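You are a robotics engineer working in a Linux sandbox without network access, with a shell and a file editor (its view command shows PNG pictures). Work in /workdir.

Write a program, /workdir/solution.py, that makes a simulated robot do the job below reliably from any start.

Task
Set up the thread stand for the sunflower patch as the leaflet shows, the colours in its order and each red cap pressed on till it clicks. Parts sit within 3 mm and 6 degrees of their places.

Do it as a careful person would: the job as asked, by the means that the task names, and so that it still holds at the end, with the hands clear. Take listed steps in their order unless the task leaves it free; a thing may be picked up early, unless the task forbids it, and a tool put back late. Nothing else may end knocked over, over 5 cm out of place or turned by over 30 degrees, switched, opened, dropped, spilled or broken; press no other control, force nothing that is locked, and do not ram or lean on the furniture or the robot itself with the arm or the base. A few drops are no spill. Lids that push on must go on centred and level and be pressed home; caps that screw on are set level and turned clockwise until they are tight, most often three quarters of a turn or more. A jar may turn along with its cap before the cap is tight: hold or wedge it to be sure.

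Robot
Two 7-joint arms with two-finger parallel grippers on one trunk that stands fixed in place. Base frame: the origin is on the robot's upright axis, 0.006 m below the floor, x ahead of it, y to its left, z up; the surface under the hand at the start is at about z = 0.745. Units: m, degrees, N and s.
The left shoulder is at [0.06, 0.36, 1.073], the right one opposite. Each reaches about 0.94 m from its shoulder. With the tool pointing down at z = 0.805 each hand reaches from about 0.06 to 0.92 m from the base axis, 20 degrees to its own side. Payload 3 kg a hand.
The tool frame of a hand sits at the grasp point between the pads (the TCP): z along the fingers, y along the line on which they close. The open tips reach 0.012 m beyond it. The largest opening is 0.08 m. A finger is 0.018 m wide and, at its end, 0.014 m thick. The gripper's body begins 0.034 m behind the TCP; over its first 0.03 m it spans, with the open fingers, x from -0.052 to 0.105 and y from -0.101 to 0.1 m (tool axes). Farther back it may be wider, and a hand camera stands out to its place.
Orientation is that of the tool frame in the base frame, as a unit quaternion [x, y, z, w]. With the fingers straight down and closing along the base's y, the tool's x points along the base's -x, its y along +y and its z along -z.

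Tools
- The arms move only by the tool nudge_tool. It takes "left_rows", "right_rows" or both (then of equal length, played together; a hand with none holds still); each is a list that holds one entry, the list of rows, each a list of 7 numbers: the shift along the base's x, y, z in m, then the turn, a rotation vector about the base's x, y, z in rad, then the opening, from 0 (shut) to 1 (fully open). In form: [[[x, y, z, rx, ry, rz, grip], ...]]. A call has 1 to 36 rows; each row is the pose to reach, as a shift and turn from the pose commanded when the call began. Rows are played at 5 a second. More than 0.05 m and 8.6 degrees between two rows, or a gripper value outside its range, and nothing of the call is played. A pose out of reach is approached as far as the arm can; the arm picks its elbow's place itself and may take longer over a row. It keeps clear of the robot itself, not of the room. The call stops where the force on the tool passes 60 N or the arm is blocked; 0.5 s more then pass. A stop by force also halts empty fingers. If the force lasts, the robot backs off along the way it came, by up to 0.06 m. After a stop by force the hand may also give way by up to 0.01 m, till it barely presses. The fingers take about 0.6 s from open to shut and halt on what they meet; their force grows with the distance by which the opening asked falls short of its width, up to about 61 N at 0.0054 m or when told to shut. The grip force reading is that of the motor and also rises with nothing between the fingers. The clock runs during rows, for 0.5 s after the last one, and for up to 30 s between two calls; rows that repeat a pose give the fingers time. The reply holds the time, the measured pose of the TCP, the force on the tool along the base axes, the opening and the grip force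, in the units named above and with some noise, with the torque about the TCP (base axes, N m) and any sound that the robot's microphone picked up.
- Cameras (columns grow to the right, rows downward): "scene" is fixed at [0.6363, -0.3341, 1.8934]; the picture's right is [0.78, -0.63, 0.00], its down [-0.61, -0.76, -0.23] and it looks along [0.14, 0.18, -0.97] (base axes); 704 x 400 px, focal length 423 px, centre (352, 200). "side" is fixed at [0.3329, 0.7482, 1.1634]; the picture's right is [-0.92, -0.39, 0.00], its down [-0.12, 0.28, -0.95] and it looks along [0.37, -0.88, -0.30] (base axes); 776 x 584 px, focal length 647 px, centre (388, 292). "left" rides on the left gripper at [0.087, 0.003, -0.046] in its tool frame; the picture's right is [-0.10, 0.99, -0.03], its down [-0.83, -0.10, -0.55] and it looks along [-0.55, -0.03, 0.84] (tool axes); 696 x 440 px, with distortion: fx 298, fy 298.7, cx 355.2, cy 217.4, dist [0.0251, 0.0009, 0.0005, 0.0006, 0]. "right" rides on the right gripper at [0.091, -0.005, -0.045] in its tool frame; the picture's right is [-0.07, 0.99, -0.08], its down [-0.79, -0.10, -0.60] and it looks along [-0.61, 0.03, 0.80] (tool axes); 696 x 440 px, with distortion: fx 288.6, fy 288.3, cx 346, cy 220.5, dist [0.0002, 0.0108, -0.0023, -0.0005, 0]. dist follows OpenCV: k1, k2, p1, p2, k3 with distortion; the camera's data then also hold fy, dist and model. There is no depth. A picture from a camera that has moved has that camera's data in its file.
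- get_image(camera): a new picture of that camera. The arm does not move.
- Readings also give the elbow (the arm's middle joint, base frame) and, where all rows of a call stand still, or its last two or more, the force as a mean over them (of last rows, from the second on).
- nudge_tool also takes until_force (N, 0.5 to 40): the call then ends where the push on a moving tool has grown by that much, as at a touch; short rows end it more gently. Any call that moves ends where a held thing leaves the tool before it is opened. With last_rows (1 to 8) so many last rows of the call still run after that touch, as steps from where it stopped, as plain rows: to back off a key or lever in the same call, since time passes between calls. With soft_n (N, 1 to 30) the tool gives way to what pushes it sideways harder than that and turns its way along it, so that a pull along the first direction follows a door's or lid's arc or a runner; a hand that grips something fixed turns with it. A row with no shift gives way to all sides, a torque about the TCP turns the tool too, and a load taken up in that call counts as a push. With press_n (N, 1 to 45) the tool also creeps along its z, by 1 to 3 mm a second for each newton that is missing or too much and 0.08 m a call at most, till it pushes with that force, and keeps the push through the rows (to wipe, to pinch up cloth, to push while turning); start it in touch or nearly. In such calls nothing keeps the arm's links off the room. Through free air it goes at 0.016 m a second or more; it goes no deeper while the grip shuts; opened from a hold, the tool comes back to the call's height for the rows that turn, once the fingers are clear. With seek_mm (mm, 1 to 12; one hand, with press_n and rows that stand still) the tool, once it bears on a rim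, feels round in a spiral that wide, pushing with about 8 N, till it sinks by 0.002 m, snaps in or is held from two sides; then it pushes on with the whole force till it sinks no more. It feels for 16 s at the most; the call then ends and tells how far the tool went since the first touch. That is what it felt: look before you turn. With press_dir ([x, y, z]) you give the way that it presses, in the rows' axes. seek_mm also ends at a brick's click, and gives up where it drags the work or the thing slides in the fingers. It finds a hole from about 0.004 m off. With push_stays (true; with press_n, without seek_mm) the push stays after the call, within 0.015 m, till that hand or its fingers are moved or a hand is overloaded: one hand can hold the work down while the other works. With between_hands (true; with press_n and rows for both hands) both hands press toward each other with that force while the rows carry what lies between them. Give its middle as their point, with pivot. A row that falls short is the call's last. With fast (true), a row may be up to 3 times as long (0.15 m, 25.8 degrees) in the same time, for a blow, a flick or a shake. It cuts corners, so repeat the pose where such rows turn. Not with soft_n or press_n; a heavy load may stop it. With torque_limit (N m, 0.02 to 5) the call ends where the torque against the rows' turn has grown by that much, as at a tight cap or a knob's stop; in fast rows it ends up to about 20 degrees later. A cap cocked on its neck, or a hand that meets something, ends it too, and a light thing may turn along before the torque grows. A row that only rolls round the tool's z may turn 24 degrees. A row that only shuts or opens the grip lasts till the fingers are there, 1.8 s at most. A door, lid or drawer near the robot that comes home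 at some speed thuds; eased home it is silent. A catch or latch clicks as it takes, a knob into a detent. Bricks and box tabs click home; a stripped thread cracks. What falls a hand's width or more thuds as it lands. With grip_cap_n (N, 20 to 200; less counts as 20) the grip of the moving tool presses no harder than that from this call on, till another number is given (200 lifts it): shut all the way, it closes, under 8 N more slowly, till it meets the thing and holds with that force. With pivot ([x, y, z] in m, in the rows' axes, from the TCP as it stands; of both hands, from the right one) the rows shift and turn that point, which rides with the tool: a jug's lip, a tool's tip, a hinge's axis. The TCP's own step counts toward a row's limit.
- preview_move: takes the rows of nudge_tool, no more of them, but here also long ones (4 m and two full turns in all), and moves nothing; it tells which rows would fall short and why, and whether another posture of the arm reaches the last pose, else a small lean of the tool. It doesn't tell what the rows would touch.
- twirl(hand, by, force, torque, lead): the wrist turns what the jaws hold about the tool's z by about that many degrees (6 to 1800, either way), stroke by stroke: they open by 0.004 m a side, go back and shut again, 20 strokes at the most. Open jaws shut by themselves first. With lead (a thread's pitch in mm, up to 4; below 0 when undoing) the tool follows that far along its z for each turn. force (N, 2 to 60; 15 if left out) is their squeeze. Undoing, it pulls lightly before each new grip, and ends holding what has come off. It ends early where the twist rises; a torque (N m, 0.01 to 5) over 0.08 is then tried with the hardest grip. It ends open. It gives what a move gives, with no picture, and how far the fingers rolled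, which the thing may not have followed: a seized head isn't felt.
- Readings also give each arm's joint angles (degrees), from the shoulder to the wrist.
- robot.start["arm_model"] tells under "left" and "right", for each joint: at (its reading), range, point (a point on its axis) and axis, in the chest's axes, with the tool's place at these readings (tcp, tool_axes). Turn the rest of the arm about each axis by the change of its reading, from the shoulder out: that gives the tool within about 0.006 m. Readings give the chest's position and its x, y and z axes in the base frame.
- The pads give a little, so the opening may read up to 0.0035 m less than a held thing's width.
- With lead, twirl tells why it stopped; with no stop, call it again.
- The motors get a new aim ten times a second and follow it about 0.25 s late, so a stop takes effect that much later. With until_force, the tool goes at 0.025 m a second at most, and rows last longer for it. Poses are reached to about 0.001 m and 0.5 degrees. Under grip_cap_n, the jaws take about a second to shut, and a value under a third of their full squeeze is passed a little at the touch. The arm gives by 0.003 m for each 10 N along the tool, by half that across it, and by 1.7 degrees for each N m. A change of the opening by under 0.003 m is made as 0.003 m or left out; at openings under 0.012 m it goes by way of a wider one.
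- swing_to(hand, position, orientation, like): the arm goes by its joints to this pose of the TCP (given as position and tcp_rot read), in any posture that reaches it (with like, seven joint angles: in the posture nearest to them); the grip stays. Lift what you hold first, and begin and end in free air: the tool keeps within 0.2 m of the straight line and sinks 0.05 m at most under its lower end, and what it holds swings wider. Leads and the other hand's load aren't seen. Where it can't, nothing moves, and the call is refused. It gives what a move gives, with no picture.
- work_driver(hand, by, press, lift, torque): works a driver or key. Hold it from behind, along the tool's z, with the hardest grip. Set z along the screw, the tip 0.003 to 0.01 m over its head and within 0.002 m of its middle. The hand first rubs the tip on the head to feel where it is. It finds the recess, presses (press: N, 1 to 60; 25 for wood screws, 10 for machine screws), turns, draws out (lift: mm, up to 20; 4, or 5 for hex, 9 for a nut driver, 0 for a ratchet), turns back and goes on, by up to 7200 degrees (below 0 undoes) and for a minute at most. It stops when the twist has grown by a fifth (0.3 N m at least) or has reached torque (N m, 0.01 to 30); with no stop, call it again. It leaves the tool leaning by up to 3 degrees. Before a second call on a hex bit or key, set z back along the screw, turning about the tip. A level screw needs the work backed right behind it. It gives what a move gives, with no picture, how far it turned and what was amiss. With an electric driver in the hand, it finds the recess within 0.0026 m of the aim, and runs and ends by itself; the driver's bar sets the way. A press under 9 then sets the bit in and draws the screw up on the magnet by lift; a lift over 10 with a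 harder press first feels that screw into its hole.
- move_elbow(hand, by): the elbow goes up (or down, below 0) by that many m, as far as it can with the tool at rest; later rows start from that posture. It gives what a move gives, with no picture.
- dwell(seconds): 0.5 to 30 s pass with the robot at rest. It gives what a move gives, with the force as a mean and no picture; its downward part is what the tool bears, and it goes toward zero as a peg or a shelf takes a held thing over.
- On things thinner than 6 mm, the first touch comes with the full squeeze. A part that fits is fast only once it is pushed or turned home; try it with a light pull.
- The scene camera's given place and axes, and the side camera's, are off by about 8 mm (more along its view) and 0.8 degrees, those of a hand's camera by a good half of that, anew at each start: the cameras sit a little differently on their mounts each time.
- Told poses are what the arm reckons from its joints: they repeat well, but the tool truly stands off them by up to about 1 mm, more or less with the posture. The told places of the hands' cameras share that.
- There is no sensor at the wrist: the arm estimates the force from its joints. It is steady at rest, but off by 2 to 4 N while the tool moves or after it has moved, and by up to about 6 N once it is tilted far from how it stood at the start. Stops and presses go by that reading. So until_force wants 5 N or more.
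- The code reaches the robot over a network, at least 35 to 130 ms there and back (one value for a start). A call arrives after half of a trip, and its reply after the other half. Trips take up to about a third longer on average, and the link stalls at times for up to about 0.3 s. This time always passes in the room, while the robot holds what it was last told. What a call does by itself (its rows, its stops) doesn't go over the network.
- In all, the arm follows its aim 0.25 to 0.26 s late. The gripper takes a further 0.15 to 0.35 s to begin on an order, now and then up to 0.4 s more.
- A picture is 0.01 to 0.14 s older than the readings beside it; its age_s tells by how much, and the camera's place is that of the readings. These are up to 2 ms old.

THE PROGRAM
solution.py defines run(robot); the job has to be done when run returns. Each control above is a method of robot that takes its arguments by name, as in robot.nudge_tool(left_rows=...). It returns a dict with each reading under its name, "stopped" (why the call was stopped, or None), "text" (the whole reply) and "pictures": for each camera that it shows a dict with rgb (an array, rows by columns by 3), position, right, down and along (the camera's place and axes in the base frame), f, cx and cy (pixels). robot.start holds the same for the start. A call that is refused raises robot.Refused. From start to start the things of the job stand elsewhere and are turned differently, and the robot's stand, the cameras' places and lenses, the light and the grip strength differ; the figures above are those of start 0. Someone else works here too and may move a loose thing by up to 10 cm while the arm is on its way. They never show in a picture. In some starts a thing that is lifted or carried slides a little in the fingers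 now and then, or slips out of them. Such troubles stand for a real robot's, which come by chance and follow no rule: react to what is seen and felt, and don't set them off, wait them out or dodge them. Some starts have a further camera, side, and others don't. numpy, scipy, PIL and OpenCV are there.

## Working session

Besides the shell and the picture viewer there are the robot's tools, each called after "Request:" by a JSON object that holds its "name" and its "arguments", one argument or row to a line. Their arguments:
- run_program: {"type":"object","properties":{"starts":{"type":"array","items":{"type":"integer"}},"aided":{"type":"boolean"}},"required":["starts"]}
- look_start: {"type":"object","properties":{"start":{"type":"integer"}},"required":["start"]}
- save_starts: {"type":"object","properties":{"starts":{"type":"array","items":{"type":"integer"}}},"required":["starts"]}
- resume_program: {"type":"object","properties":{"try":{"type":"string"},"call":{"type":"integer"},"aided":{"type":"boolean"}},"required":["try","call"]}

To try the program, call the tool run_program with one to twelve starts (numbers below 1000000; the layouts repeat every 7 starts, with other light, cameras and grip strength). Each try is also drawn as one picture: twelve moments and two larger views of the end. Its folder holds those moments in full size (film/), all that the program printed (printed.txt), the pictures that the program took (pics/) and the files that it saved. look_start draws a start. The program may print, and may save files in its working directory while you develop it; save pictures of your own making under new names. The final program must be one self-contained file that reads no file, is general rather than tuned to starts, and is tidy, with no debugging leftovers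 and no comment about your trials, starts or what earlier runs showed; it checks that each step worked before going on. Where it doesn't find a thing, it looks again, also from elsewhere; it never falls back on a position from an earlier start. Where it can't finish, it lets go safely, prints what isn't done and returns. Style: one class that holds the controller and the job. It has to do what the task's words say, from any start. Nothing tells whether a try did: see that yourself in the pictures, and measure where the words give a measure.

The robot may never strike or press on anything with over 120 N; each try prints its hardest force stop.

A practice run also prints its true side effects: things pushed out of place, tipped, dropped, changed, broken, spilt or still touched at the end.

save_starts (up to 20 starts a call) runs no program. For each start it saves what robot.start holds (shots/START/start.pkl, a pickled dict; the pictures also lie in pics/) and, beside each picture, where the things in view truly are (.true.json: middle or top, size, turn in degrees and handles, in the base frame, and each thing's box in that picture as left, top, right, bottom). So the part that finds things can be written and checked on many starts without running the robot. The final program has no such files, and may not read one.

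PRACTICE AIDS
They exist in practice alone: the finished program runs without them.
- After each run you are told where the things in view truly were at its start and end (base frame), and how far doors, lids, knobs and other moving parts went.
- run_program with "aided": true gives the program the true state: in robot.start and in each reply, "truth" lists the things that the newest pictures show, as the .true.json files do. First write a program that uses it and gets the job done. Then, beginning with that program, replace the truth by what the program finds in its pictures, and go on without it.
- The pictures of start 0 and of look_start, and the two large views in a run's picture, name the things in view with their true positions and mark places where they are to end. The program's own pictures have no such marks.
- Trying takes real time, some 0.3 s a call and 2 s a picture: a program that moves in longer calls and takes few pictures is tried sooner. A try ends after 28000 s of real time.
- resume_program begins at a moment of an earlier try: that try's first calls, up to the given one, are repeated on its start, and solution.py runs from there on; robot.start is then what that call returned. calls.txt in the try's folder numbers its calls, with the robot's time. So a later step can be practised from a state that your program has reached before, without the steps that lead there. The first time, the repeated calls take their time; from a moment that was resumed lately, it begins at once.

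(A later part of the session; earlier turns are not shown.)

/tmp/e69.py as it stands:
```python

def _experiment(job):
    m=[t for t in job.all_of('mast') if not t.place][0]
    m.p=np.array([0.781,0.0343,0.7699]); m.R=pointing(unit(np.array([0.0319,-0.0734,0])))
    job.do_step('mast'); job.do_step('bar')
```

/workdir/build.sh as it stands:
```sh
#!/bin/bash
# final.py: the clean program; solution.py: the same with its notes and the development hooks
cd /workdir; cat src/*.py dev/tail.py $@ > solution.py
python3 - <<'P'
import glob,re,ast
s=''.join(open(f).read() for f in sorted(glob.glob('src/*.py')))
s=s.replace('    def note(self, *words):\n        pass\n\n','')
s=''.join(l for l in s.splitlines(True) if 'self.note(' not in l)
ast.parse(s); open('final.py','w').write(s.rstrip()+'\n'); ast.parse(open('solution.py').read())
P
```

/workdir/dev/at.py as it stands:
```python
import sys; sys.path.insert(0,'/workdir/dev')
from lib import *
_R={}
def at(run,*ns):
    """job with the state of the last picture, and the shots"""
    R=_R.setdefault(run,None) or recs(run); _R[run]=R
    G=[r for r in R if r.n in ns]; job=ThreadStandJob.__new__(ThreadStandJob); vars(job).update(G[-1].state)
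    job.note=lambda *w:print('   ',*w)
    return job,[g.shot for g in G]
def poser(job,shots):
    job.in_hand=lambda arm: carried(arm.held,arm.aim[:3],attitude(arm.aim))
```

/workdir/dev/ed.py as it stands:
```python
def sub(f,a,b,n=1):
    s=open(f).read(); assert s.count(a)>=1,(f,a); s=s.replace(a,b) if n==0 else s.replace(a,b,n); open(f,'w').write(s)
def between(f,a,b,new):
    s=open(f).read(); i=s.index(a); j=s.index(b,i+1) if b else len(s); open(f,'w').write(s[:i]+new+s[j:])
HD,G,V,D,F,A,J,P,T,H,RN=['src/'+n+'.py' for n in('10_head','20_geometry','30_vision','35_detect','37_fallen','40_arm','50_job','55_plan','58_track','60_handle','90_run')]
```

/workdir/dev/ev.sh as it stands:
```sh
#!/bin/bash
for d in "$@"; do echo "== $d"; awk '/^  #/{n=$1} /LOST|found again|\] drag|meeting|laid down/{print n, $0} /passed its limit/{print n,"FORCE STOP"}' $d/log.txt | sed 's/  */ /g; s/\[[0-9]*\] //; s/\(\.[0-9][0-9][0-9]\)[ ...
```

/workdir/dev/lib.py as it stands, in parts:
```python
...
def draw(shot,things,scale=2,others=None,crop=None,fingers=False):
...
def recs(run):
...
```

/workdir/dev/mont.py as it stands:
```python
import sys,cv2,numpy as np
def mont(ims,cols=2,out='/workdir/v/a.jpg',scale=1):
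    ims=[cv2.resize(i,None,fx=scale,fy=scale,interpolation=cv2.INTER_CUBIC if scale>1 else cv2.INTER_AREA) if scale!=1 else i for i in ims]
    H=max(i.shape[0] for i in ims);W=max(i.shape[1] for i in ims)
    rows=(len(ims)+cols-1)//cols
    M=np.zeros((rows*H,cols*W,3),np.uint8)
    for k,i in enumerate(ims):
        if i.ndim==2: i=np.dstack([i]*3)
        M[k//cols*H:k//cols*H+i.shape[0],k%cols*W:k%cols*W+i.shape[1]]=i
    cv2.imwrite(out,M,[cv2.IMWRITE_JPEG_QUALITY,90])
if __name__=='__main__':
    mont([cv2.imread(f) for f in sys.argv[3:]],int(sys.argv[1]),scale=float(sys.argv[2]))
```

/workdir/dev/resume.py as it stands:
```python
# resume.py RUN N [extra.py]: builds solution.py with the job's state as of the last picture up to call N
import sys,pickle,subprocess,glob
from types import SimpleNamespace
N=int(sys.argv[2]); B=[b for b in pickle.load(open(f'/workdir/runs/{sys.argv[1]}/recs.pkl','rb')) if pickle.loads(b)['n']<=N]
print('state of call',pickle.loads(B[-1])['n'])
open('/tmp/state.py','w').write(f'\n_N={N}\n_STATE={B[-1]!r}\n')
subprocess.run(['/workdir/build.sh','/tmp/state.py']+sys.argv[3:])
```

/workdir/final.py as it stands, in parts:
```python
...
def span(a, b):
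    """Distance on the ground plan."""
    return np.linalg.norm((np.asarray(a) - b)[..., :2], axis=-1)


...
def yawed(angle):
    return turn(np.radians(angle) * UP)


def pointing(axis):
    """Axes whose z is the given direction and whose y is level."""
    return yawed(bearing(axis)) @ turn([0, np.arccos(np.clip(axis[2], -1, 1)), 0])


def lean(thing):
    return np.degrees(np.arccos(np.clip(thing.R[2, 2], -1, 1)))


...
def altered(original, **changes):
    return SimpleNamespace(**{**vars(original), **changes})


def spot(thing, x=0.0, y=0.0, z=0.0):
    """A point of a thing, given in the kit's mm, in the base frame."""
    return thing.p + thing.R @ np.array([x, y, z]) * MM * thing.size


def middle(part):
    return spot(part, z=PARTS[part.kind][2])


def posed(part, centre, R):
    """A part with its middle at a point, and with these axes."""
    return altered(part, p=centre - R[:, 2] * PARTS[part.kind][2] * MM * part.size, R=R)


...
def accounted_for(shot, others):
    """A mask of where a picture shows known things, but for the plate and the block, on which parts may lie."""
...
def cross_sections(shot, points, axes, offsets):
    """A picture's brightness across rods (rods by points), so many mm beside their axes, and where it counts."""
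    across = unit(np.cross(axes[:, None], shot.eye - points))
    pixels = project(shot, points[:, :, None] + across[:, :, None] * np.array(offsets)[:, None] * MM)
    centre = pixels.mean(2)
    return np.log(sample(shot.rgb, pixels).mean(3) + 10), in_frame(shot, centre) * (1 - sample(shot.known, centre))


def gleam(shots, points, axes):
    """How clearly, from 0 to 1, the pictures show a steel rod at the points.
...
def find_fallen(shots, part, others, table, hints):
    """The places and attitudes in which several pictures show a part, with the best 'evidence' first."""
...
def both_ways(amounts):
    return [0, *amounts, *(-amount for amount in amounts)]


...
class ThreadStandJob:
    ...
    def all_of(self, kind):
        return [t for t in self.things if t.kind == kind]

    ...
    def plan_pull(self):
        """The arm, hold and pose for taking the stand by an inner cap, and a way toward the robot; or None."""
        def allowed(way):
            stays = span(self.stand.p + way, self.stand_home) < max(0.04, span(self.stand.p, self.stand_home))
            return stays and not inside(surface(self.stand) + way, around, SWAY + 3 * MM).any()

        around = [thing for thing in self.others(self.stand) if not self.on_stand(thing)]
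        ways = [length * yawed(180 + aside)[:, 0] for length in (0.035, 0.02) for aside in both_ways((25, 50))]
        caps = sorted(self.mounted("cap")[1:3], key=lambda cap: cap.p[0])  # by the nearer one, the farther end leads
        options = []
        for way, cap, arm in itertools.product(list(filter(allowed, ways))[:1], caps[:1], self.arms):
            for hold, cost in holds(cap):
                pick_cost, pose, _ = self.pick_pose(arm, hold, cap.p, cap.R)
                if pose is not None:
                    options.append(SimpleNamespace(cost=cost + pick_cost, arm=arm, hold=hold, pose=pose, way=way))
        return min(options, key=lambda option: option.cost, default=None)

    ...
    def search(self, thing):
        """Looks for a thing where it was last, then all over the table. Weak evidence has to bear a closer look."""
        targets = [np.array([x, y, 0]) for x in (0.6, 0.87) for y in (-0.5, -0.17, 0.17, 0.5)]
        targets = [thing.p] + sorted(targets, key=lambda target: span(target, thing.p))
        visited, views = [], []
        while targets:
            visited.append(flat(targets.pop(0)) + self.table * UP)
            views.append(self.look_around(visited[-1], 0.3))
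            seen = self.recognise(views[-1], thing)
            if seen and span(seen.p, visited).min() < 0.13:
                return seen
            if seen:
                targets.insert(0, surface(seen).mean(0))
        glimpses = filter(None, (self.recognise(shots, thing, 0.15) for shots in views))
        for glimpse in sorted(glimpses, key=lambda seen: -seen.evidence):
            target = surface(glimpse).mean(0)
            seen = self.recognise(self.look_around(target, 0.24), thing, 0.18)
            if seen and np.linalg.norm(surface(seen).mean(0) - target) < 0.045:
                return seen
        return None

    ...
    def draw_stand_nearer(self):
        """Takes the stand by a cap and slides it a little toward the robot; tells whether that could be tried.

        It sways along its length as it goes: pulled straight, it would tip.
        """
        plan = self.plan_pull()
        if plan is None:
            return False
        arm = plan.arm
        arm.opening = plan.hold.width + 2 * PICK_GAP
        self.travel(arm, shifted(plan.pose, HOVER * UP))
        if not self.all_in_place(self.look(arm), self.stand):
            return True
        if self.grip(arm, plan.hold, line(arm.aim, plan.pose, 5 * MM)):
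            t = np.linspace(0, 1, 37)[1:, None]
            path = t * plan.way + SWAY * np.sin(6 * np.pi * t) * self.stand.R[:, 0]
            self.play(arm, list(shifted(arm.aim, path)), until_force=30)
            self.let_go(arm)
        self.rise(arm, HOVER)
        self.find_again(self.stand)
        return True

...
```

Request:
{"name": "resume_program", "arguments": {
  "try": "032_start69",
  "call": 340
}}

```text
start 69: the program ran to its end; ended at 1272 s after 119 calls; force stops 0; side effects: none; picture: runs/042_start69/film.png
truly, at the start (base frame, m): thread stand base middle [0.757, -0.036, 0.797], turned -105.0 degrees; reel seat middle [0.578, -0.272, 0.754], turned -94.0 degrees; yellow embroidery reel middle [0.937, 0.215, 0.778], turned -133.0 degrees; reel seat middle [0.569, -0.397, 0.754], turned -87.0 degrees; blue embroidery reel middle [0.849, 0.136, 0.778], turned -90.0 degrees; reel seat middle [0.688, -0.28, 0.754], turned -98.0 degrees; brown embroidery reel middle [0.617, 0.24, 0.778], turned -93.0 degrees; reel seat middle [0.636, -0.403, 0.754], turned -86.0 degrees; green embroidery reel middle [0.76, 0.216, 0.778], turned -117.0 degrees; guide mast middle [0.857, -0.256, 0.831], turned -146.0 degrees; guide mast middle [0.862, -0.313, 0.831], turned -177.0 degrees; thread guide bar middle [0.588, -0.081, 0.755], turned -99.0 degrees; reel cap middle [0.682, -0.21, 0.755], turned -121.0 degrees; reel cap middle [0.736, -0.215, 0.755], turned -143.0 degrees; reel cap middle [0.751, -0.36, 0.755], turned -130.0 degrees; reel cap middle [0.861, -0.38, 0.755], turned -93.0 degrees
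truly, at the end (base frame, m): thread stand base middle [0.718, -0.026, 0.797], turned -96.0 degrees; reel seat middle [0.705, 0.061, 0.771], turned -63.0 degrees; yellow embroidery reel middle [0.705, 0.061, 0.806], turned -157.0 degrees; reel seat middle [0.694, -0.053, 0.771], turned -58.0 degrees; blue embroidery reel middle [0.699, 0.004, 0.806], turned -56.0 degrees; reel seat middle [0.7, 0.004, 0.771], turned -47.0 degrees; brown embroidery reel middle [0.694, -0.053, 0.806], turned -60.0 degrees; reel seat middle [0.688, -0.11, 0.771], turned -35.0 degrees; green embroidery reel middle [0.688, -0.109, 0.806], turned -96.0 degrees; guide mast middle [0.768, -0.008, 0.771], turned -147.0 degrees; guide mast middle [0.761, 0.058, 0.84], turned -141.0 degrees; thread guide bar middle [0.588, -0.081, 0.755], turned -99.0 degrees; reel cap middle [0.706, 0.061, 0.842], turned -134.0 degrees; reel cap middle [0.7, 0.004, 0.842], turned -81.0 degrees; reel cap middle [0.694, -0.052, 0.842], turned -120.0 degrees; reel cap middle [0.688, -0.109, 0.842], turned -60.0 degrees
         ~~~~~~~~~~~~~~~~^^^^^^
  File "solution.py", line 2201, in draw_nearer
    self.find_again(part)
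    ~~~~~~~~~~~~~~~^^^^^^
  File "solution.py", line 1899, in find_again
    raise RuntimeError(f"a {thing.kind} was lost and not found again")
RuntimeError: a mast was lost and not found again
```

```bash
cd /workdir && grep "candidate\|found again" runs/042_start69/log.txt | cut -c1-120 | tr '\n' '|'; echo; cat > /tmp/t69c.py <<'E'
import sys; sys.path.insert(0,'/workdir/dev')
from at import *
R=recs('042_start69')
ims=[]
for i in range(4,len(R)-2,3):
    calls=[r.n for r in R[i:i+3]]
    job,shots=at('042_start69',*calls)
    m=[t for t in job.all_of('mast') if not t.place][0]
    true=posed(m,np.array([0.768,-0.008,0.771]),pointing(yawed(-57)[:,0]))
    others=job.others(m)
    sh=[altered(shot, known=accounted_for(shot, others)) for shot in shots]
    pts=np.array([[spot(true,z=z) for z in np.linspace(2,154,40)]])
    g=[(round(float(gleam([s],pts,true.R[:,2][None])[0].mean()),2), round(float(cross_sections(s,pts,true.R[:,2][None],[0])[1].mean()),2)) for s in sh]
    if sum(x[1] for x in g)<0.8: continue
    f=find_fallen(shots,m,others,job.table,[])[0]
    print(calls,middle(f),round(lean(f)),round(f.evidence,2),g)
    if i==4: ims+=[draw(s,[f],1.5,others,crop=(middle(true),110)) for s in shots]
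mont(ims,3)
E
OMP_NUM_THREADS=1 python3 /tmp/t69c.py
```

```text
[6] candidate [ 0.7171 -0.0263  0.7497] 0.0000 0.3693|[6] found again stand [ 0.7564 -0.0358  0.7488] [ 0.7171 -0.0263  0.7497] 0.0000|[64] candidate [ 0.8072 -0.0672  0.7693] 90.0000 0.2374|[74] candidate [ 0.8109 -0.072   0.7693] 90.0000 0.1854|[80] candidate [0.4568 0.0903 0.8304] 29.3808 0.2013|[91] candidate [1.1489 0.6689 0.7675] 58.5969 0.1642|[97] candidate [0.6571 0.7251 0.7596] 62.4027 0.2036|[137] candidate [1.0577 0.8726 0.8421] 78.1109 0.2036|    raise RuntimeError(f"a {thing.kind} was lost and not found again")|RuntimeError: a mast was lost and not found again|
pics 49 recs 46
pics 49 recs 46
[360, 363, 366] [ 0.7659 -0.0057  0.7693] 90 0.24 [(0.33, 1.0), (0.16, 0.98), (0.43, 1.0)]
[368, 370, 372] [0.7748 0.0397 0.8113] 57 0.1 [(0.29, 0.7), (0.0, 0.0), (0.25, 0.78)]
[375, 377, 379] [ 0.7691 -0.0109  0.7693] 90 0.19 [(0.36, 0.98), (0.28, 0.97), (0.18, 0.28)]
[410, 412, 414] [ 1.0379 -0.341   0.754 ] 90 0.07 [(0.0, 0.0), (0.0, 0.96), (0.0, 0.0)]
[424, 427, 429] [0.7527 0.0027 0.8   ] 50 0.17 [(0.37, 1.0), (0.16, 0.99), (0.15, 0.68)]
[439, 441, 444] [0.5168 0.02   0.7568] 88 0.16 [(0.0, 0.41), (0.0, 0.35), (0.0, 0.15)]
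[447, 449, 451] [ 0.7662 -0.0054  0.7697] 90 0.16 [(0.34, 1.0), (0.17, 1.0), (0.2, 0.7)]
```

```bash
cd /workdir && python3 - <<'E'
import sys; sys.path.insert(0,'dev')
from ed import *
sub(T,'thing, 0.18)','thing, 0.1)')
E
python3 dev/resume.py 032_start69 340 /tmp/e69.py; awk 'length>120' final.py; rm -rf runs/03[5-9]_* runs/040_*
```

```text
state of call 340
```

Request:
{"name": "resume_program", "arguments": {
  "try": "032_start69",
  "call": 340
}}

```text
start 69: the program ran to its end; ended at 1675 s after 241 calls; force stops 0; side effects: none; picture: runs/043_start69/film.png
truly, at the start (base frame, m): thread stand base middle [0.757, -0.036, 0.797], turned -105.0 degrees; reel seat middle [0.578, -0.272, 0.754], turned -94.0 degrees; yellow embroidery reel middle [0.937, 0.215, 0.778], turned -133.0 degrees; reel seat middle [0.569, -0.397, 0.754], turned -87.0 degrees; blue embroidery reel middle [0.849, 0.136, 0.778], turned -90.0 degrees; reel seat middle [0.688, -0.28, 0.754], turned -98.0 degrees; brown embroidery reel middle [0.617, 0.24, 0.778], turned -93.0 degrees; reel seat middle [0.636, -0.403, 0.754], turned -86.0 degrees; green embroidery reel middle [0.76, 0.216, 0.778], turned -117.0 degrees; guide mast middle [0.857, -0.256, 0.831], turned -146.0 degrees; guide mast middle [0.862, -0.313, 0.831], turned -177.0 degrees; thread guide bar middle [0.588, -0.081, 0.755], turned -99.0 degrees; reel cap middle [0.682, -0.21, 0.755], turned -121.0 degrees; reel cap middle [0.736, -0.215, 0.755], turned -143.0 degrees; reel cap middle [0.751, -0.36, 0.755], turned -130.0 degrees; reel cap middle [0.861, -0.38, 0.755], turned -93.0 degrees
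truly, at the end (base frame, m): thread stand base middle [0.71, -0.022, 0.797], turned -84.0 degrees; reel seat middle [0.68, 0.061, 0.771], turned -51.0 degrees; yellow embroidery reel middle [0.68, 0.06, 0.806], turned -145.0 degrees; reel seat middle [0.692, -0.053, 0.771], turned -47.0 degrees; blue embroidery reel middle [0.686, 0.004, 0.806], turned -44.0 degrees; reel seat middle [0.687, 0.004, 0.771], turned -35.0 degrees; brown embroidery reel middle [0.692, -0.053, 0.806], turned -48.0 degrees; reel seat middle [0.698, -0.11, 0.771], turned -23.0 degrees; green embroidery reel middle [0.697, -0.11, 0.806], turned -87.0 degrees; guide mast middle [0.753, -0.106, 0.84], turned -160.0 degrees; guide mast middle [0.735, 0.068, 0.84], turned -131.0 degrees; thread guide bar middle [0.744, -0.018, 0.905], turned 96.0 degrees; reel cap middle [0.68, 0.061, 0.842], turned -123.0 degrees; reel cap middle [0.686, 0.004, 0.842], turned -69.0 degrees; reel cap middle [0.692, -0.053, 0.842], turned -119.0 degrees; reel cap middle [0.698, -0.11, 0.842], turned -49.0 degrees
```

```bash
cd /workdir && dev/ev.sh runs/043_*; awk '/^  #/{n=$1} /gripped|measure stand/{print n,$0}' runs/043_start69/log.txt | cut -c1-100 | head -20
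```

```text
== runs/043_start69
 drag stand left [ 0.728 -0.057 0.852 -15.460 28. 0. ] [-0.035 0. 0. ]|#358 found stand [ 0.709 -0.022 0.749] 0.000|#451 found mast [0.704 0.053 0.772] 92.470|#458 laid down mast [ 0.635 -0.346 0.762 -44.731 17.687 -0.061]|#533 found mast [ 0.639 -0.351 0.754 ] 90.000|#539 meeting 0.773|

#345 [1] measure stand [ 0.6248 -0.1754  0.9854] 0.7753 0.9392
#347 [1] gripped cap 25.4000 26.0193 [-0.6223 -0.7129  0.0444]
#455 [127] gripped mast 10.6000 11.0155 [ 0.2956  0.1694 -0.2846]
#538 [240] gripped mast 9.9000 11.0155 [ 0.5472 -0.5706 -0.0411]
#546 [242] gripped mast 11.2000 11.0155 [ 0.025  -0.158   0.1635]
#553 [243] measure stand [ 0.7307 -0.4961  0.7063] 0.8606 0.4672
#566 [244] measure stand [-1.2807  1.8764  0.4264] 0.7708 1.0000
#569 [245] measure stand [ 0.9996 -1.8783 -0.2975] 0.5915 0.3747
#571 [245] gripped bar 16.5000 17.0929 [-0.1399 -0.3916 -0.0129]
#574 [246] measure stand [ 1.0048 -1.8824  0.58  ] 0.7464 0.2745
#581 [246] measure stand [-0.7583 -0.1621  0.5815] 0.8551 1.0000
```

```bash
cd /workdir && python3 - <<'E'
import sys; sys.path.insert(0,'dev')
from ed import *
sub(P,'[length * yawed(180 + aside)[:, 0] for length in (0.035, 0.02) for aside in both_ways((25, 50))]','[0.027 * yawed(180 + aside)[:, 0] for aside in both_ways((25, 50))]')
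sub(P,'max(0.04, span(self.stand.p','max(0.033, span(self.stand.p')
sub(H,'np.sin(6 * np.pi * t)','np.sin(4 * np.pi * t)')
E
python3 dev/resume.py 032_start71 321; awk 'length>120' final.py
```

```text
state of call 321
```

Request:
{"name": "resume_program", "arguments": {
  "try": "032_start71",
  "call": 321
}}

```text
start 71: the program ran to its end; ended at 808 s after 30 calls; force stops 0; side effects: none; picture: runs/044_start71/film.png
truly, at the start (base frame, m): thread stand base middle [0.768, 0.183, 0.78], turned -90.0 degrees; reel seat middle [0.584, 0.03, 0.736], turned -120.0 degrees; brown embroidery reel middle [0.716, 0.482, 0.761], turned -110.0 degrees; reel seat middle [0.626, -0.179, 0.736], turned -88.0 degrees; yellow embroidery reel middle [0.829, 0.418, 0.761], turned -65.0 degrees; reel seat middle [0.625, -0.058, 0.736], turned -65.0 degrees; green embroidery reel middle [0.594, 0.378, 0.761], turned -111.0 degrees; reel seat middle [0.72, -0.228, 0.736], turned -108.0 degrees; blue embroidery reel middle [0.717, 0.367, 0.761], turned -78.0 degrees; guide mast middle [0.856, -0.101, 0.814], turned 22.0 degrees; guide mast middle [0.876, -0.156, 0.814], turned 102.0 degrees; thread guide bar middle [0.59, 0.205, 0.737], turned -85.0 degrees; reel cap middle [0.737, -0.048, 0.737], turned -125.0 degrees; reel cap middle [0.742, 0.005, 0.737], turned -75.0 degrees; reel cap middle [0.796, -0.058, 0.737], turned -36.0 degrees; reel cap middle [0.785, -0.192, 0.737], turned -71.0 degrees
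truly, at the end (base frame, m): thread stand base middle [0.839, 0.184, 0.78], turned -96.0 degrees; reel seat middle [0.827, 0.274, 0.754], turned -129.0 degrees; brown embroidery reel middle [0.827, 0.273, 0.789], turned -162.0 degrees; reel seat middle [0.815, 0.157, 0.754], turned -78.0 degrees; yellow embroidery reel middle [0.821, 0.216, 0.789], turned -42.0 degrees; reel seat middle [0.821, 0.216, 0.754], turned -59.0 degrees; green embroidery reel middle [0.815, 0.158, 0.789], turned -89.0 degrees; reel seat middle [0.81, 0.1, 0.754], turned -60.0 degrees; blue embroidery reel middle [0.81, 0.1, 0.789], turned -62.0 degrees; guide mast middle [0.883, 0.27, 0.824], turned 63.0 degrees; guide mast middle [0.865, 0.092, 0.824], turned 137.0 degrees; thread guide bar middle [0.874, 0.181, 0.89], turned 84.0 degrees; reel cap middle [0.821, 0.215, 0.826], turned -125.0 degrees; reel cap middle [0.827, 0.273, 0.826], turned -129.0 degrees; reel cap middle [0.815, 0.158, 0.826], turned -40.0 degrees; reel cap middle [0.809, 0.1, 0.826], turned -28.0 degrees
```

```bash
cd /workdir && ./build.sh && cp final.py solution.py && wc -l solution.py && awk 'length>120' solution.py; grep -n "note\|open(\|pickle\|truth\|print(" solution.py; python3 - <<'E'
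import ast,re,collections
s=open('solution.py').read(); t=ast.parse(s)
names=[n.name for n in ast.walk(t) if isinstance(n,ast.FunctionDef)]+[x.id for n in t.body if isinstance(n,ast.Assign) for x in ast.walk(n.targets[0]) if isinstance(x,ast.Name)]
print('unused:',[n for n in names if len(re.findall(r'\b'+n+r'\b',s))<2])
E
rm -rf runs/04[1-3]_* runs/025_* runs/028_*
```

```text
2309 solution.py
2283:            print("Not done: the steps for", ", ".join(steps_left))
2285:            print("No click was heard from the cap on spindle", ", ".join(silent))
2287:            print("The thread stand is set up:", ", ".join(self.order))
2299:            print("Stopped:", problem)
unused: ['__init__']
```

Request:
{"name": "run_program", "arguments": {
  "starts": [75,76,77,78,79,80,81,82,83,84]
}}

```text
start 75: the program ran to its end; ended at 603 s after 262 calls; force stops 0; side effects: none; picture: runs/045_start75/film.png
truly, at the start (base frame, m): thread stand base middle [0.775, -0.109, 0.779], turned -103.0 degrees; reel seat middle [0.559, -0.302, 0.737], turned -107.0 degrees; brown embroidery reel middle [0.7, 0.214, 0.761], turned -75.0 degrees; reel seat middle [0.551, -0.415, 0.737], turned -101.0 degrees; yellow embroidery reel middle [0.826, 0.227, 0.761], turned -105.0 degrees; reel seat middle [0.633, -0.295, 0.737], turned -86.0 degrees; green embroidery reel middle [0.608, 0.067, 0.761], turned -75.0 degrees; reel seat middle [0.651, -0.402, 0.737], turned -109.0 degrees; blue embroidery reel middle [0.771, 0.077, 0.761], turned -74.0 degrees; guide mast middle [0.835, -0.383, 0.812], turned -90.0 degrees; guide mast middle [0.815, -0.436, 0.812], turned 15.0 degrees; thread guide bar middle [0.591, -0.126, 0.738], turned -101.0 degrees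; reel cap middle [0.718, -0.282, 0.738], turned -73.0 degrees; reel cap middle [0.717, -0.338, 0.738], turned -77.0 degrees; reel cap middle [0.725, -0.41, 0.738], turned -127.0 degrees; reel cap middle [0.725, -0.502, 0.738], turned -122.0 degrees
truly, at the end (base frame, m): thread stand base middle [0.775, -0.109, 0.779], turned -103.0 degrees; reel seat middle [0.762, -0.077, 0.754], turned -77.0 degrees; brown embroidery reel middle [0.774, -0.022, 0.788], turned -118.0 degrees; reel seat middle [0.736, -0.187, 0.754], turned -33.0 degrees; yellow embroidery reel middle [0.762, -0.077, 0.788], turned -136.0 degrees; reel seat middle [0.774, -0.022, 0.754], turned -79.0 degrees; green embroidery reel middle [0.749, -0.132, 0.788], turned -154.0 degrees; reel seat middle [0.749, -0.132, 0.754], turned -77.0 degrees; blue embroidery reel middle [0.736, -0.187, 0.788], turned -36.0 degrees; guide mast middle [0.828, -0.032, 0.822], turned -32.0 degrees; guide mast middle [0.788, -0.201, 0.822], turned 42.0 degrees; thread guide bar middle [0.808, -0.116, 0.886], turned -103.0 degrees; reel cap middle [0.775, -0.022, 0.824], turned -101.0 degrees; reel cap middle [0.762, -0.077, 0.824], turned -71.0 degrees; reel cap middle [0.749, -0.131, 0.824], turned -91.0 degrees; reel cap middle [0.736, -0.186, 0.824], turned -105.0 degrees
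The thread stand is set up: brown, yellow, green, blue

start 76: the program ran to its end; ended at 743 s after 326 calls; force stops 0; side effects: none; picture: runs/045_start76/film.png
truly, at the start (base frame, m): thread stand base middle [0.757, -0.036, 0.797], turned -105.0 degrees; reel seat middle [0.578, -0.272, 0.754], turned -94.0 degrees; yellow embroidery reel middle [0.937, 0.215, 0.778], turned -133.0 degrees; reel seat middle [0.569, -0.397, 0.754], turned -87.0 degrees; blue embroidery reel middle [0.849, 0.136, 0.778], turned -90.0 degrees; reel seat middle [0.688, -0.28, 0.754], turned -98.0 degrees; brown embroidery reel middle [0.617, 0.24, 0.778], turned -93.0 degrees; reel seat middle [0.636, -0.403, 0.754], turned -86.0 degrees; green embroidery reel middle [0.76, 0.216, 0.778], turned -117.0 degrees; guide mast middle [0.857, -0.256, 0.831], turned -146.0 degrees; guide mast middle [0.862, -0.313, 0.831], turned -177.0 degrees; thread guide bar middle [0.588, -0.081, 0.755], turned -99.0 degrees; reel cap middle [0.682, -0.21, 0.755], turned -121.0 degrees; reel cap middle [0.736, -0.215, 0.755], turned -143.0 degrees; reel cap middle [0.751, -0.36, 0.755], turned -130.0 degrees; reel cap middle [0.861, -0.38, 0.755], turned -93.0 degrees
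truly, at the end (base frame, m): thread stand base middle [0.756, -0.036, 0.797], turned -105.0 degrees; reel seat middle [0.759, 0.053, 0.771], turned -76.0 degrees; yellow embroidery reel middle [0.758, 0.052, 0.806], turned -168.0 degrees; reel seat middle [0.729, -0.057, 0.771], turned -67.0 degrees; blue embroidery reel middle [0.743, -0.002, 0.806], turned -58.0 degrees; reel seat middle [0.744, -0.002, 0.771], turned -54.0 degrees; brown embroidery reel middle [0.729, -0.057, 0.806], turned -66.0 degrees; reel seat middle [0.714, -0.113, 0.771], turned -35.0 degrees; green embroidery reel middle [0.714, -0.113, 0.806], turned -100.0 degrees; guide mast middle [0.813, 0.04, 0.84], turned -120.0 degrees; guide mast middle [0.766, -0.13, 0.84], turned -162.0 degrees; thread guide bar middle [0.79, -0.045, 0.905], turned -105.0 degrees; reel cap middle [0.759, 0.052, 0.842], turned -143.0 degrees; reel cap middle [0.744, -0.003, 0.842], turned -93.0 degrees; reel cap middle [0.729, -0.058, 0.842], turned -119.0 degrees; reel cap middle [0.714, -0.113, 0.842], turned -150.0 degrees
The thread stand is set up: yellow, blue, brown, green

start 77: the program ran to its end; ended at 613 s after 271 calls; force stops 0; side effects: none; picture: runs/045_start77/film.png
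truly, at the start (base frame, m): thread stand base middle [0.8, -0.06, 0.794], turned -123.0 degrees; reel seat middle [0.691, -0.264, 0.751], turned -146.0 degrees; brown embroidery reel middle [0.704, 0.26, 0.775], turned -133.0 degrees; reel seat middle [0.525, -0.393, 0.751], turned -112.0 degrees; yellow embroidery reel middle [0.897, 0.197, 0.775], turned -112.0 degrees; reel seat middle [0.585, -0.316, 0.751], turned -66.0 degrees; green embroidery reel middle [0.627, 0.025, 0.775], turned -105.0 degrees; reel seat middle [0.647, -0.368, 0.751], turned -87.0 degrees; blue embroidery reel middle [0.828, 0.132, 0.775], turned -98.0 degrees; guide mast middle [0.897, -0.375, 0.828], turned 45.0 degrees; guide mast middle [0.85, -0.408, 0.828], turned -57.0 degrees; thread guide bar middle [0.606, -0.115, 0.752], turned -125.0 degrees; reel cap middle [0.797, -0.26, 0.752], turned -107.0 degrees; reel cap middle [0.773, -0.302, 0.752], turned -133.0 degrees; reel cap middle [0.733, -0.396, 0.752], turned -104.0 degrees; reel cap middle [0.729, -0.488, 0.752], turned -87.0 degrees
truly, at the end (base frame, m): thread stand base middle [0.801, -0.06, 0.794], turned -123.0 degrees; reel seat middle [0.83, 0.024, 0.768], turned -111.0 degrees; brown embroidery reel middle [0.829, 0.024, 0.803], turned -170.0 degrees; reel seat middle [0.736, -0.12, 0.768], turned -50.0 degrees; yellow embroidery reel middle [0.798, -0.024, 0.803], turned -115.0 degrees; reel seat middle [0.799, -0.024, 0.768], turned -27.0 degrees; green embroidery reel middle [0.767, -0.072, 0.803], turned -78.0 degrees; reel seat middle [0.767, -0.072, 0.768], turned -48.0 degrees; blue embroidery reel middle [0.736, -0.121, 0.803], turned -67.0 degrees; guide mast middle [0.877, -0.004, 0.837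], turned 112.0 degrees; guide mast middle [0.782, -0.152, 0.837], turned -39.0 degrees; thread guide bar middle [0.829, -0.079, 0.903], turned -123.0 degrees; reel cap middle [0.829, 0.024, 0.839], turned -99.0 degrees; reel cap middle [0.798, -0.024, 0.839], turned -155.0 degrees; reel cap middle [0.767, -0.072, 0.839], turned -74.0 degrees; reel cap middle [0.736, -0.121, 0.839], turned -93.0 degrees
The thread stand is set up: brown, yellow, green, blue

start 78: the program ran to its end; ended at 683 s after 301 calls; force stops 0; side effects: none; picture: runs/045_start78/film.png
truly, at the start (base frame, m): thread stand base middle [0.768, 0.183, 0.78], turned -90.0 degrees; reel seat middle [0.584, 0.03, 0.736], turned -120.0 degrees; brown embroidery reel middle [0.716, 0.482, 0.761], turned -110.0 degrees; reel seat middle [0.626, -0.179, 0.736], turned -88.0 degrees; yellow embroidery reel middle [0.829, 0.418, 0.761], turned -65.0 degrees; reel seat middle [0.625, -0.058, 0.736], turned -65.0 degrees; green embroidery reel middle [0.594, 0.378, 0.761], turned -111.0 degrees; reel seat middle [0.72, -0.228, 0.736], turned -108.0 degrees; blue embroidery reel middle [0.717, 0.367, 0.761], turned -78.0 degrees; guide mast middle [0.856, -0.101, 0.814], turned 22.0 degrees; guide mast middle [0.876, -0.156, 0.814], turned 102.0 degrees; thread guide bar middle [0.59, 0.205, 0.737], turned -85.0 degrees; reel cap middle [0.737, -0.048, 0.737], turned -125.0 degrees; reel cap middle [0.742, 0.005, 0.737], turned -75.0 degrees; reel cap middle [0.796, -0.058, 0.737], turned -36.0 degrees; reel cap middle [0.785, -0.192, 0.737], turned -71.0 degrees
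truly, at the end (base frame, m): thread stand base middle [0.768, 0.183, 0.78], turned -90.0 degrees; reel seat middle [0.747, 0.27, 0.754], turned -128.0 degrees; brown embroidery reel middle [0.746, 0.27, 0.789], turned -154.0 degrees; reel seat middle [0.747, 0.153, 0.754], turned -65.0 degrees; yellow embroidery reel middle [0.747, 0.212, 0.789], turned -38.0 degrees; reel seat middle [0.747, 0.212, 0.754], turned -52.0 degrees; green embroidery reel middle [0.747, 0.154, 0.789], turned -91.0 degrees; reel seat middle [0.747, 0.095, 0.754], turned -77.0 degrees; blue embroidery reel middle [0.747, 0.096, 0.789], turned -22.0 degrees; guide mast middle [0.803, 0.272, 0.824], turned 66.0 degrees; guide mast middle [0.803, 0.093, 0.824], turned 124.0 degrees; thread guide bar middle [0.803, 0.182, 0.89], turned -90.0 degrees; reel cap middle [0.747, 0.212, 0.826], turned -129.0 degrees; reel cap middle [0.747, 0.27, 0.826], turned -112.0 degrees; reel cap middle [0.747, 0.154, 0.826], turned -29.0 degrees; reel cap middle [0.747, 0.095, 0.826], turned -54.0 degrees
The thread stand is set up: brown, yellow, green, blue

start 79: the program ran to its end; ended at 645 s after 283 calls; force stops 0; side effects: none; picture: runs/045_start79/film.png
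truly, at the start (base frame, m): thread stand base middle [0.782, -0.091, 0.787], turned -131.0 degrees; reel seat middle [0.56, -0.301, 0.743], turned -121.0 degrees; green embroidery reel middle [0.735, 0.117, 0.768], turned -63.0 degrees; reel seat middle [0.585, -0.384, 0.743], turned -112.0 degrees; brown embroidery reel middle [0.784, 0.249, 0.768], turned -90.0 degrees; reel seat middle [0.687, -0.334, 0.743], turned -87.0 degrees; blue embroidery reel middle [0.878, 0.091, 0.768], turned -92.0 degrees; reel seat middle [0.651, -0.442, 0.743], turned -101.0 degrees; yellow embroidery reel middle [0.924, 0.198, 0.768], turned -88.0 degrees; guide mast middle [0.848, -0.41, 0.822], turned 52.0 degrees; guide mast middle [0.848, -0.469, 0.822], turned 9.0 degrees; thread guide bar middle [0.624, -0.133, 0.744], turned -122.0 degrees; reel cap middle [0.839, -0.294, 0.744], turned -53.0 degrees; reel cap middle [0.76, -0.267, 0.744], turned -75.0 degrees; reel cap middle [0.634, -0.307, 0.744], turned -99.0 degrees; reel cap middle [0.715, -0.491, 0.744], turned -54.0 degrees
truly, at the end (base frame, m): thread stand base middle [0.782, -0.091, 0.787], turned -131.0 degrees; reel seat middle [0.786, -0.054, 0.761], turned -65.0 degrees; green embroidery reel middle [0.825, -0.011, 0.797], turned -100.0 degrees; reel seat middle [0.747, -0.099, 0.761], turned -52.0 degrees; brown embroidery reel middle [0.786, -0.054, 0.797], turned -113.0 degrees; reel seat middle [0.825, -0.011, 0.761], turned -46.0 degrees; blue embroidery reel middle [0.747, -0.099, 0.797], turned -99.0 degrees; reel seat middle [0.708, -0.144, 0.761], turned -57.0 degrees; yellow embroidery reel middle [0.708, -0.144, 0.797], turned -107.0 degrees; guide mast middle [0.869, -0.046, 0.832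], turned 89.0 degrees; guide mast middle [0.75, -0.183, 0.832], turned 36.0 degrees; thread guide bar middle [0.81, -0.114, 0.9], turned -131.0 degrees; reel cap middle [0.786, -0.055, 0.834], turned -81.0 degrees; reel cap middle [0.824, -0.01, 0.834], turned -10.0 degrees; reel cap middle [0.747, -0.099, 0.834], turned -101.0 degrees; reel cap middle [0.708, -0.144, 0.834], turned -66.0 degrees
The thread stand is set up: green, brown, blue, yellow

start 80: the program ran to its end; ended at 652 s after 274 calls; force stops 0; side effects: none; picture: runs/045_start80/film.png
truly, at the start (base frame, m): thread stand base middle [0.808, -0.103, 0.786], turned -73.0 degrees; reel seat middle [0.538, -0.237, 0.741], turned -120.0 degrees; brown embroidery reel middle [0.646, 0.163, 0.767], turned -115.0 degrees; reel seat middle [0.538, -0.351, 0.741], turned -104.0 degrees; yellow embroidery reel middle [0.785, 0.186, 0.767], turned -57.0 degrees; reel seat middle [0.621, -0.356, 0.741], turned -90.0 degrees; blue embroidery reel middle [0.702, 0.121, 0.767], turned -134.0 degrees; reel seat middle [0.584, -0.428, 0.741], turned -93.0 degrees; green embroidery reel middle [0.615, 0.069, 0.767], turned -86.0 degrees; guide mast middle [0.866, -0.357, 0.822], turned -177.0 degrees; guide mast middle [0.883, -0.415, 0.822], turned 35.0 degrees; thread guide bar middle [0.652, -0.134, 0.742], turned -104.0 degrees; reel cap middle [0.741, -0.314, 0.742], turned -135.0 degrees; reel cap middle [0.687, -0.37, 0.742], turned -91.0 degrees; reel cap middle [0.695, -0.43, 0.742], turned -115.0 degrees; reel cap middle [0.724, -0.524, 0.742], turned -51.0 degrees
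truly, at the end (base frame, m): thread stand base middle [0.808, -0.102, 0.786], turned -73.0 degrees; reel seat middle [0.762, -0.023, 0.759], turned -70.0 degrees; brown embroidery reel middle [0.762, -0.022, 0.796], turned -140.0 degrees; reel seat middle [0.779, -0.08, 0.759], turned -38.0 degrees; yellow embroidery reel middle [0.779, -0.08, 0.796], turned -121.0 degrees; reel seat middle [0.796, -0.137, 0.759], turned -33.0 degrees; blue embroidery reel middle [0.796, -0.137, 0.796], turned 171.0 degrees; reel seat middle [0.814, -0.194, 0.759], turned -46.0 degrees; green embroidery reel middle [0.813, -0.194, 0.796], turned -139.0 degrees; guide mast middle [0.816, -0.004, 0.832], turned -150.0 degrees; guide mast middle [0.869, -0.179, 0.832], turned 53.0 degrees; thread guide bar middle [0.842, -0.092, 0.9], turned -73.0 degrees; reel cap middle [0.761, -0.023, 0.834], turned -76.0 degrees; reel cap middle [0.778, -0.08, 0.834], turned -35.0 degrees; reel cap middle [0.796, -0.137, 0.834], turned -66.0 degrees; reel cap middle [0.813, -0.194, 0.834], turned -4.0 degrees
The thread stand is set up: brown, yellow, blue, green

start 81: the program ran to its end; ended at 656 s after 281 calls; force stops 0; side effects: none; picture: runs/045_start81/film.png
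truly, at the start (base frame, m): thread stand base middle [0.77, -0.036, 0.797], turned -87.0 degrees; reel seat middle [0.686, -0.215, 0.754], turned -117.0 degrees; yellow embroidery reel middle [0.867, 0.214, 0.778], turned -89.0 degrees; reel seat middle [0.579, -0.348, 0.754], turned -86.0 degrees; blue embroidery reel middle [0.677, 0.1, 0.778], turned -111.0 degrees; reel seat middle [0.614, -0.284, 0.754], turned -82.0 degrees; brown embroidery reel middle [0.787, 0.228, 0.778], turned -147.0 degrees; reel seat middle [0.643, -0.431, 0.754], turned -117.0 degrees; green embroidery reel middle [0.676, 0.202, 0.778], turned -115.0 degrees; guide mast middle [0.925, -0.332, 0.832], turned -145.0 degrees; guide mast middle [0.897, -0.382, 0.832], turned 105.0 degrees; thread guide bar middle [0.62, -0.091, 0.754], turned -79.0 degrees; reel cap middle [0.812, -0.262, 0.754], turned -136.0 degrees; reel cap middle [0.74, -0.255, 0.754], turned -67.0 degrees; reel cap middle [0.802, -0.407, 0.754], turned -120.0 degrees; reel cap middle [0.801, -0.469, 0.754], turned -90.0 degrees
truly, at the end (base frame, m): thread stand base middle [0.77, -0.036, 0.797], turned -87.0 degrees; reel seat middle [0.745, 0.05, 0.771], turned -128.0 degrees; yellow embroidery reel middle [0.744, 0.05, 0.806], turned -142.0 degrees; reel seat middle [0.749, -0.066, 0.771], turned -49.0 degrees; blue embroidery reel middle [0.747, -0.008, 0.806], turned -73.0 degrees; reel seat middle [0.747, -0.009, 0.771], turned -47.0 degrees; brown embroidery reel middle [0.75, -0.066, 0.806], turned -135.0 degrees; reel seat middle [0.752, -0.124, 0.771], turned -59.0 degrees; green embroidery reel middle [0.752, -0.124, 0.806], turned -155.0 degrees; guide mast middle [0.8, 0.055, 0.841], turned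 -103.0 degrees; guide mast middle [0.809, -0.124, 0.841], turned 116.0 degrees; thread guide bar middle [0.805, -0.034, 0.908], turned 93.0 degrees; reel cap middle [0.747, -0.008, 0.843], turned -140.0 degrees; reel cap middle [0.745, 0.05, 0.843], turned -75.0 degrees; reel cap middle [0.75, -0.066, 0.843], turned -94.0 degrees; reel cap middle [0.752, -0.124, 0.843], turned -42.0 degrees
The thread stand is set up: yellow, blue, brown, green

start 82: the program ran to its end; ended at 742 s after 303 calls; force stops 0; side effects: none; picture: runs/045_start82/film.png
truly, at the start (base frame, m): thread stand base middle [0.775, -0.109, 0.779], turned -103.0 degrees; reel seat middle [0.559, -0.302, 0.737], turned -107.0 degrees; brown embroidery reel middle [0.7, 0.214, 0.761], turned -75.0 degrees; reel seat middle [0.551, -0.415, 0.737], turned -101.0 degrees; yellow embroidery reel middle [0.826, 0.227, 0.761], turned -105.0 degrees; reel seat middle [0.633, -0.295, 0.737], turned -86.0 degrees; green embroidery reel middle [0.608, 0.067, 0.761], turned -75.0 degrees; reel seat middle [0.651, -0.402, 0.737], turned -109.0 degrees; blue embroidery reel middle [0.771, 0.077, 0.761], turned -74.0 degrees; guide mast middle [0.835, -0.383, 0.812], turned -90.0 degrees; guide mast middle [0.815, -0.436, 0.812], turned 15.0 degrees; thread guide bar middle [0.591, -0.126, 0.738], turned -101.0 degrees; reel cap middle [0.718, -0.282, 0.738], turned -73.0 degrees; reel cap middle [0.717, -0.338, 0.738], turned -77.0 degrees; reel cap middle [0.725, -0.41, 0.738], turned -127.0 degrees; reel cap middle [0.725, -0.502, 0.738], turned -122.0 degrees
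truly, at the end (base frame, m): thread stand base middle [0.775, -0.109, 0.779], turned -103.0 degrees; reel seat middle [0.761, -0.076, 0.754], turned -72.0 degrees; brown embroidery reel middle [0.775, -0.022, 0.788], turned -124.0 degrees; reel seat middle [0.735, -0.187, 0.754], turned -41.0 degrees; yellow embroidery reel middle [0.762, -0.077, 0.788], turned -131.0 degrees; reel seat middle [0.775, -0.022, 0.754], turned -79.0 degrees; green embroidery reel middle [0.749, -0.132, 0.788], turned -158.0 degrees; reel seat middle [0.749, -0.131, 0.754], turned -77.0 degrees; blue embroidery reel middle [0.735, -0.187, 0.788], turned -34.0 degrees; guide mast middle [0.828, -0.032, 0.822], turned -30.0 degrees; guide mast middle [0.788, -0.201, 0.822], turned 44.0 degrees; thread guide bar middle [0.808, -0.116, 0.886], turned -103.0 degrees; reel cap middle [0.775, -0.022, 0.824], turned -93.0 degrees; reel cap middle [0.762, -0.077, 0.824], turned -66.0 degrees; reel cap middle [0.749, -0.132, 0.824], turned -91.0 degrees; reel cap middle [0.736, -0.187, 0.824], turned -103.0 degrees
The thread stand is set up: brown, yellow, green, blue

start 83: the program ran to its end; ended at 618 s after 263 calls; force stops 0; side effects: none; picture: runs/045_start83/film.png
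truly, at the start (base frame, m): thread stand base middle [0.757, -0.036, 0.797], turned -105.0 degrees; reel seat middle [0.578, -0.272, 0.754], turned -94.0 degrees; yellow embroidery reel middle [0.937, 0.215, 0.778], turned -133.0 degrees; reel seat middle [0.569, -0.397, 0.754], turned -87.0 degrees; blue embroidery reel middle [0.849, 0.136, 0.778], turned -90.0 degrees; reel seat middle [0.688, -0.28, 0.754], turned -98.0 degrees; brown embroidery reel middle [0.617, 0.24, 0.778], turned -93.0 degrees; reel seat middle [0.636, -0.403, 0.754], turned -86.0 degrees; green embroidery reel middle [0.76, 0.216, 0.778], turned -117.0 degrees; guide mast middle [0.857, -0.256, 0.831], turned -146.0 degrees; guide mast middle [0.862, -0.313, 0.831], turned -177.0 degrees; thread guide bar middle [0.588, -0.081, 0.755], turned -99.0 degrees; reel cap middle [0.682, -0.21, 0.755], turned -121.0 degrees; reel cap middle [0.736, -0.215, 0.755], turned -143.0 degrees; reel cap middle [0.751, -0.36, 0.755], turned -130.0 degrees; reel cap middle [0.861, -0.38, 0.755], turned -93.0 degrees
truly, at the end (base frame, m): thread stand base middle [0.756, -0.035, 0.797], turned -105.0 degrees; reel seat middle [0.758, 0.053, 0.771], turned -66.0 degrees; yellow embroidery reel middle [0.757, 0.053, 0.806], turned -166.0 degrees; reel seat middle [0.728, -0.058, 0.771], turned -56.0 degrees; blue embroidery reel middle [0.743, -0.002, 0.806], turned -57.0 degrees; reel seat middle [0.743, -0.003, 0.771], turned -52.0 degrees; brown embroidery reel middle [0.728, -0.058, 0.806], turned -64.0 degrees; reel seat middle [0.713, -0.113, 0.771], turned -35.0 degrees; green embroidery reel middle [0.713, -0.113, 0.806], turned -98.0 degrees; guide mast middle [0.812, 0.041, 0.84],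 turned -119.0 degrees; guide mast middle [0.766, -0.129, 0.84], turned -161.0 degrees; thread guide bar middle [0.789, -0.045, 0.905], turned 75.0 degrees; reel cap middle [0.758, 0.053, 0.842], turned -117.0 degrees; reel cap middle [0.743, -0.002, 0.842], turned -89.0 degrees; reel cap middle [0.728, -0.058, 0.842], turned -126.0 degrees; reel cap middle [0.713, -0.113, 0.842], turned -142.0 degrees
The thread stand is set up: yellow, blue, brown, green

start 84: the program ran to its end; ended at 606 s after 272 calls; force stops 0; side effects: none; picture: runs/045_start84/film.png
truly, at the start (base frame, m): thread stand base middle [0.8, -0.06, 0.794], turned -123.0 degrees; reel seat middle [0.691, -0.264, 0.751], turned -146.0 degrees; brown embroidery reel middle [0.704, 0.26, 0.775], turned -133.0 degrees; reel seat middle [0.525, -0.393, 0.751], turned -112.0 degrees; yellow embroidery reel middle [0.897, 0.197, 0.775], turned -112.0 degrees; reel seat middle [0.585, -0.316, 0.751], turned -66.0 degrees; green embroidery reel middle [0.627, 0.025, 0.775], turned -105.0 degrees; reel seat middle [0.647, -0.368, 0.751], turned -87.0 degrees; blue embroidery reel middle [0.828, 0.132, 0.775], turned -98.0 degrees; guide mast middle [0.897, -0.375, 0.828], turned 45.0 degrees; guide mast middle [0.85, -0.408, 0.828], turned -57.0 degrees; thread guide bar middle [0.606, -0.115, 0.752], turned -125.0 degrees; reel cap middle [0.797, -0.26, 0.752], turned -107.0 degrees; reel cap middle [0.773, -0.302, 0.752], turned -133.0 degrees; reel cap middle [0.733, -0.396, 0.752], turned -104.0 degrees; reel cap middle [0.729, -0.488, 0.752], turned -87.0 degrees
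truly, at the end (base frame, m): thread stand base middle [0.8, -0.06, 0.794], turned -123.0 degrees; reel seat middle [0.829, 0.024, 0.768], turned -112.0 degrees; brown embroidery reel middle [0.83, 0.024, 0.803], turned -164.0 degrees; reel seat middle [0.737, -0.121, 0.768], turned -56.0 degrees; yellow embroidery reel middle [0.798, -0.025, 0.803], turned -101.0 degrees; reel seat middle [0.798, -0.025, 0.768], turned -27.0 degrees; green embroidery reel middle [0.767, -0.072, 0.803], turned -81.0 degrees; reel seat middle [0.767, -0.073, 0.768], turned -51.0 degrees; blue embroidery reel middle [0.736, -0.121, 0.803], turned -60.0 degrees; guide mast middle [0.877, -0.004, 0.837], turned 109.0 degrees; guide mast middle [0.782, -0.152, 0.837], turned -38.0 degrees; thread guide bar middle [0.829, -0.079, 0.903], turned -123.0 degrees; reel cap middle [0.829, 0.024, 0.839], turned -109.0 degrees; reel cap middle [0.798, -0.024, 0.839], turned -159.0 degrees; reel cap middle [0.767, -0.073, 0.839], turned -113.0 degrees; reel cap middle [0.736, -0.121, 0.839], turned -87.0 degrees
The thread stand is set up: brown, yellow, green, blue
```

```bash
cd /workdir && cmp final.py solution.py && ls runs/045_start76 runs/045_start76/film | head -30 | tr '\n' ' '; echo; sed -n '60,63p' runs/045_start76/calls.txt | cut -c1-220; for d in runs/045_*; do echo "$d dwell=$(grep -c dwell $d/calls.txt) left=$(grep -c 'left the tool' $d/calls.txt) thud=$(grep -c thud $d/calls.txt) snap=$(grep -c 'snap' $d/calls.txt) seek=$(grep -c seek $d/calls.txt) grips=$(grep -c grip_cap $d/calls.txt) pics=$(grep -c get_image $d/calls.txt)"; done; python3 -c "
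import cv2;print(cv2.imread('/workdir/runs/045_start76/film.png').shape)"
```

```text
runs/045_start76: calls.txt film film.png pics printed.txt solution.py  runs/045_start76/film: 00_0s.png 01_38s.png 02_69s.png 03_107s.png 04_135s.png 05_174s.png 06_226s.png 07_291s.png 08_366s.png 09_481s.png 10_606s.png 11_743s.png 
60 149.2 s move_elbow
61 150.7 s nudge_tool
62 153.3 s dwell
63 154.9 s nudge_tool
runs/045_start75 dwell=0 left=0 thud=0 snap=0 seek=0 grips=0 pics=68
runs/045_start76 dwell=2 left=0 thud=0 snap=0 seek=0 grips=0 pics=87
runs/045_start77 dwell=0 left=0 thud=0 snap=0 seek=0 grips=0 pics=68
runs/045_start78 dwell=0 left=0 thud=0 snap=0 seek=0 grips=0 pics=78
runs/045_start79 dwell=0 left=0 thud=0 snap=0 seek=0 grips=0 pics=74
runs/045_start80 dwell=0 left=0 thud=0 snap=0 seek=0 grips=0 pics=76
runs/045_start81 dwell=1 left=0 thud=0 snap=0 seek=0 grips=0 pics=74
runs/045_start82 dwell=0 left=0 thud=0 snap=0 seek=0 grips=0 pics=84
runs/045_start83 dwell=0 left=0 thud=0 snap=0 seek=0 grips=0 pics=68
runs/045_start84 dwell=0 left=0 thud=0 snap=0 seek=0 grips=0 pics=70
(1000, 1280, 3)
```

```bash
cd /workdir && grep -H dwell runs/045_*/calls.txt; ls runs/045_start76/pics | sed -n '30,40p' | tr '\n' ' '; python3 - <<'E'
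import sys,glob,cv2; sys.path.insert(0,'dev')
from mont import mont
ims=[]
for r in ('76','81'):
    calls=[l.split() for l in open(f'runs/045_start{r}/calls.txt')]
    F=sorted([f for f in glob.glob(f'runs/045_start{r}/pics/*.png') if not f.split('/')[-1].startswith('000_')],key=lambda f:int(f.split('/')[-1].split('_')[0]))
    k=0
    for c in calls:
        if 'get_image' in c: k+=1
        if 'dwell' in c: ims+=[cv2.imread(f) for f in F[k-1:k+2]]; print(r,c,k,len(F))
mont(ims,3,scale=0.6)
E=[cv2.imread(f'runs/045_start{r}/film.png') for r in range(75,85)]
mont([e[600:] for e in E],2,out='/workdir/v/b.jpg',scale=0.6)
E
```

```text
runs/045_start76/calls.txt:62 153.3 s dwell
runs/045_start76/calls.txt:243 554.1 s dwell
runs/045_start81/calls.txt:198 462.6 s dwell
032_left.png 035_left.json 035_left.png 039_right.json 039_right.png 042_right.json 042_right.png 049_right.json 049_right.png 055_right.json 055_right.png 76 ['62', '153.3', 's', 'dwell'] 20 87
76 ['243', '554.1', 's', 'dwell'] 65 87
81 ['198', '462.6', 's', 'dwell'] 50 74
```

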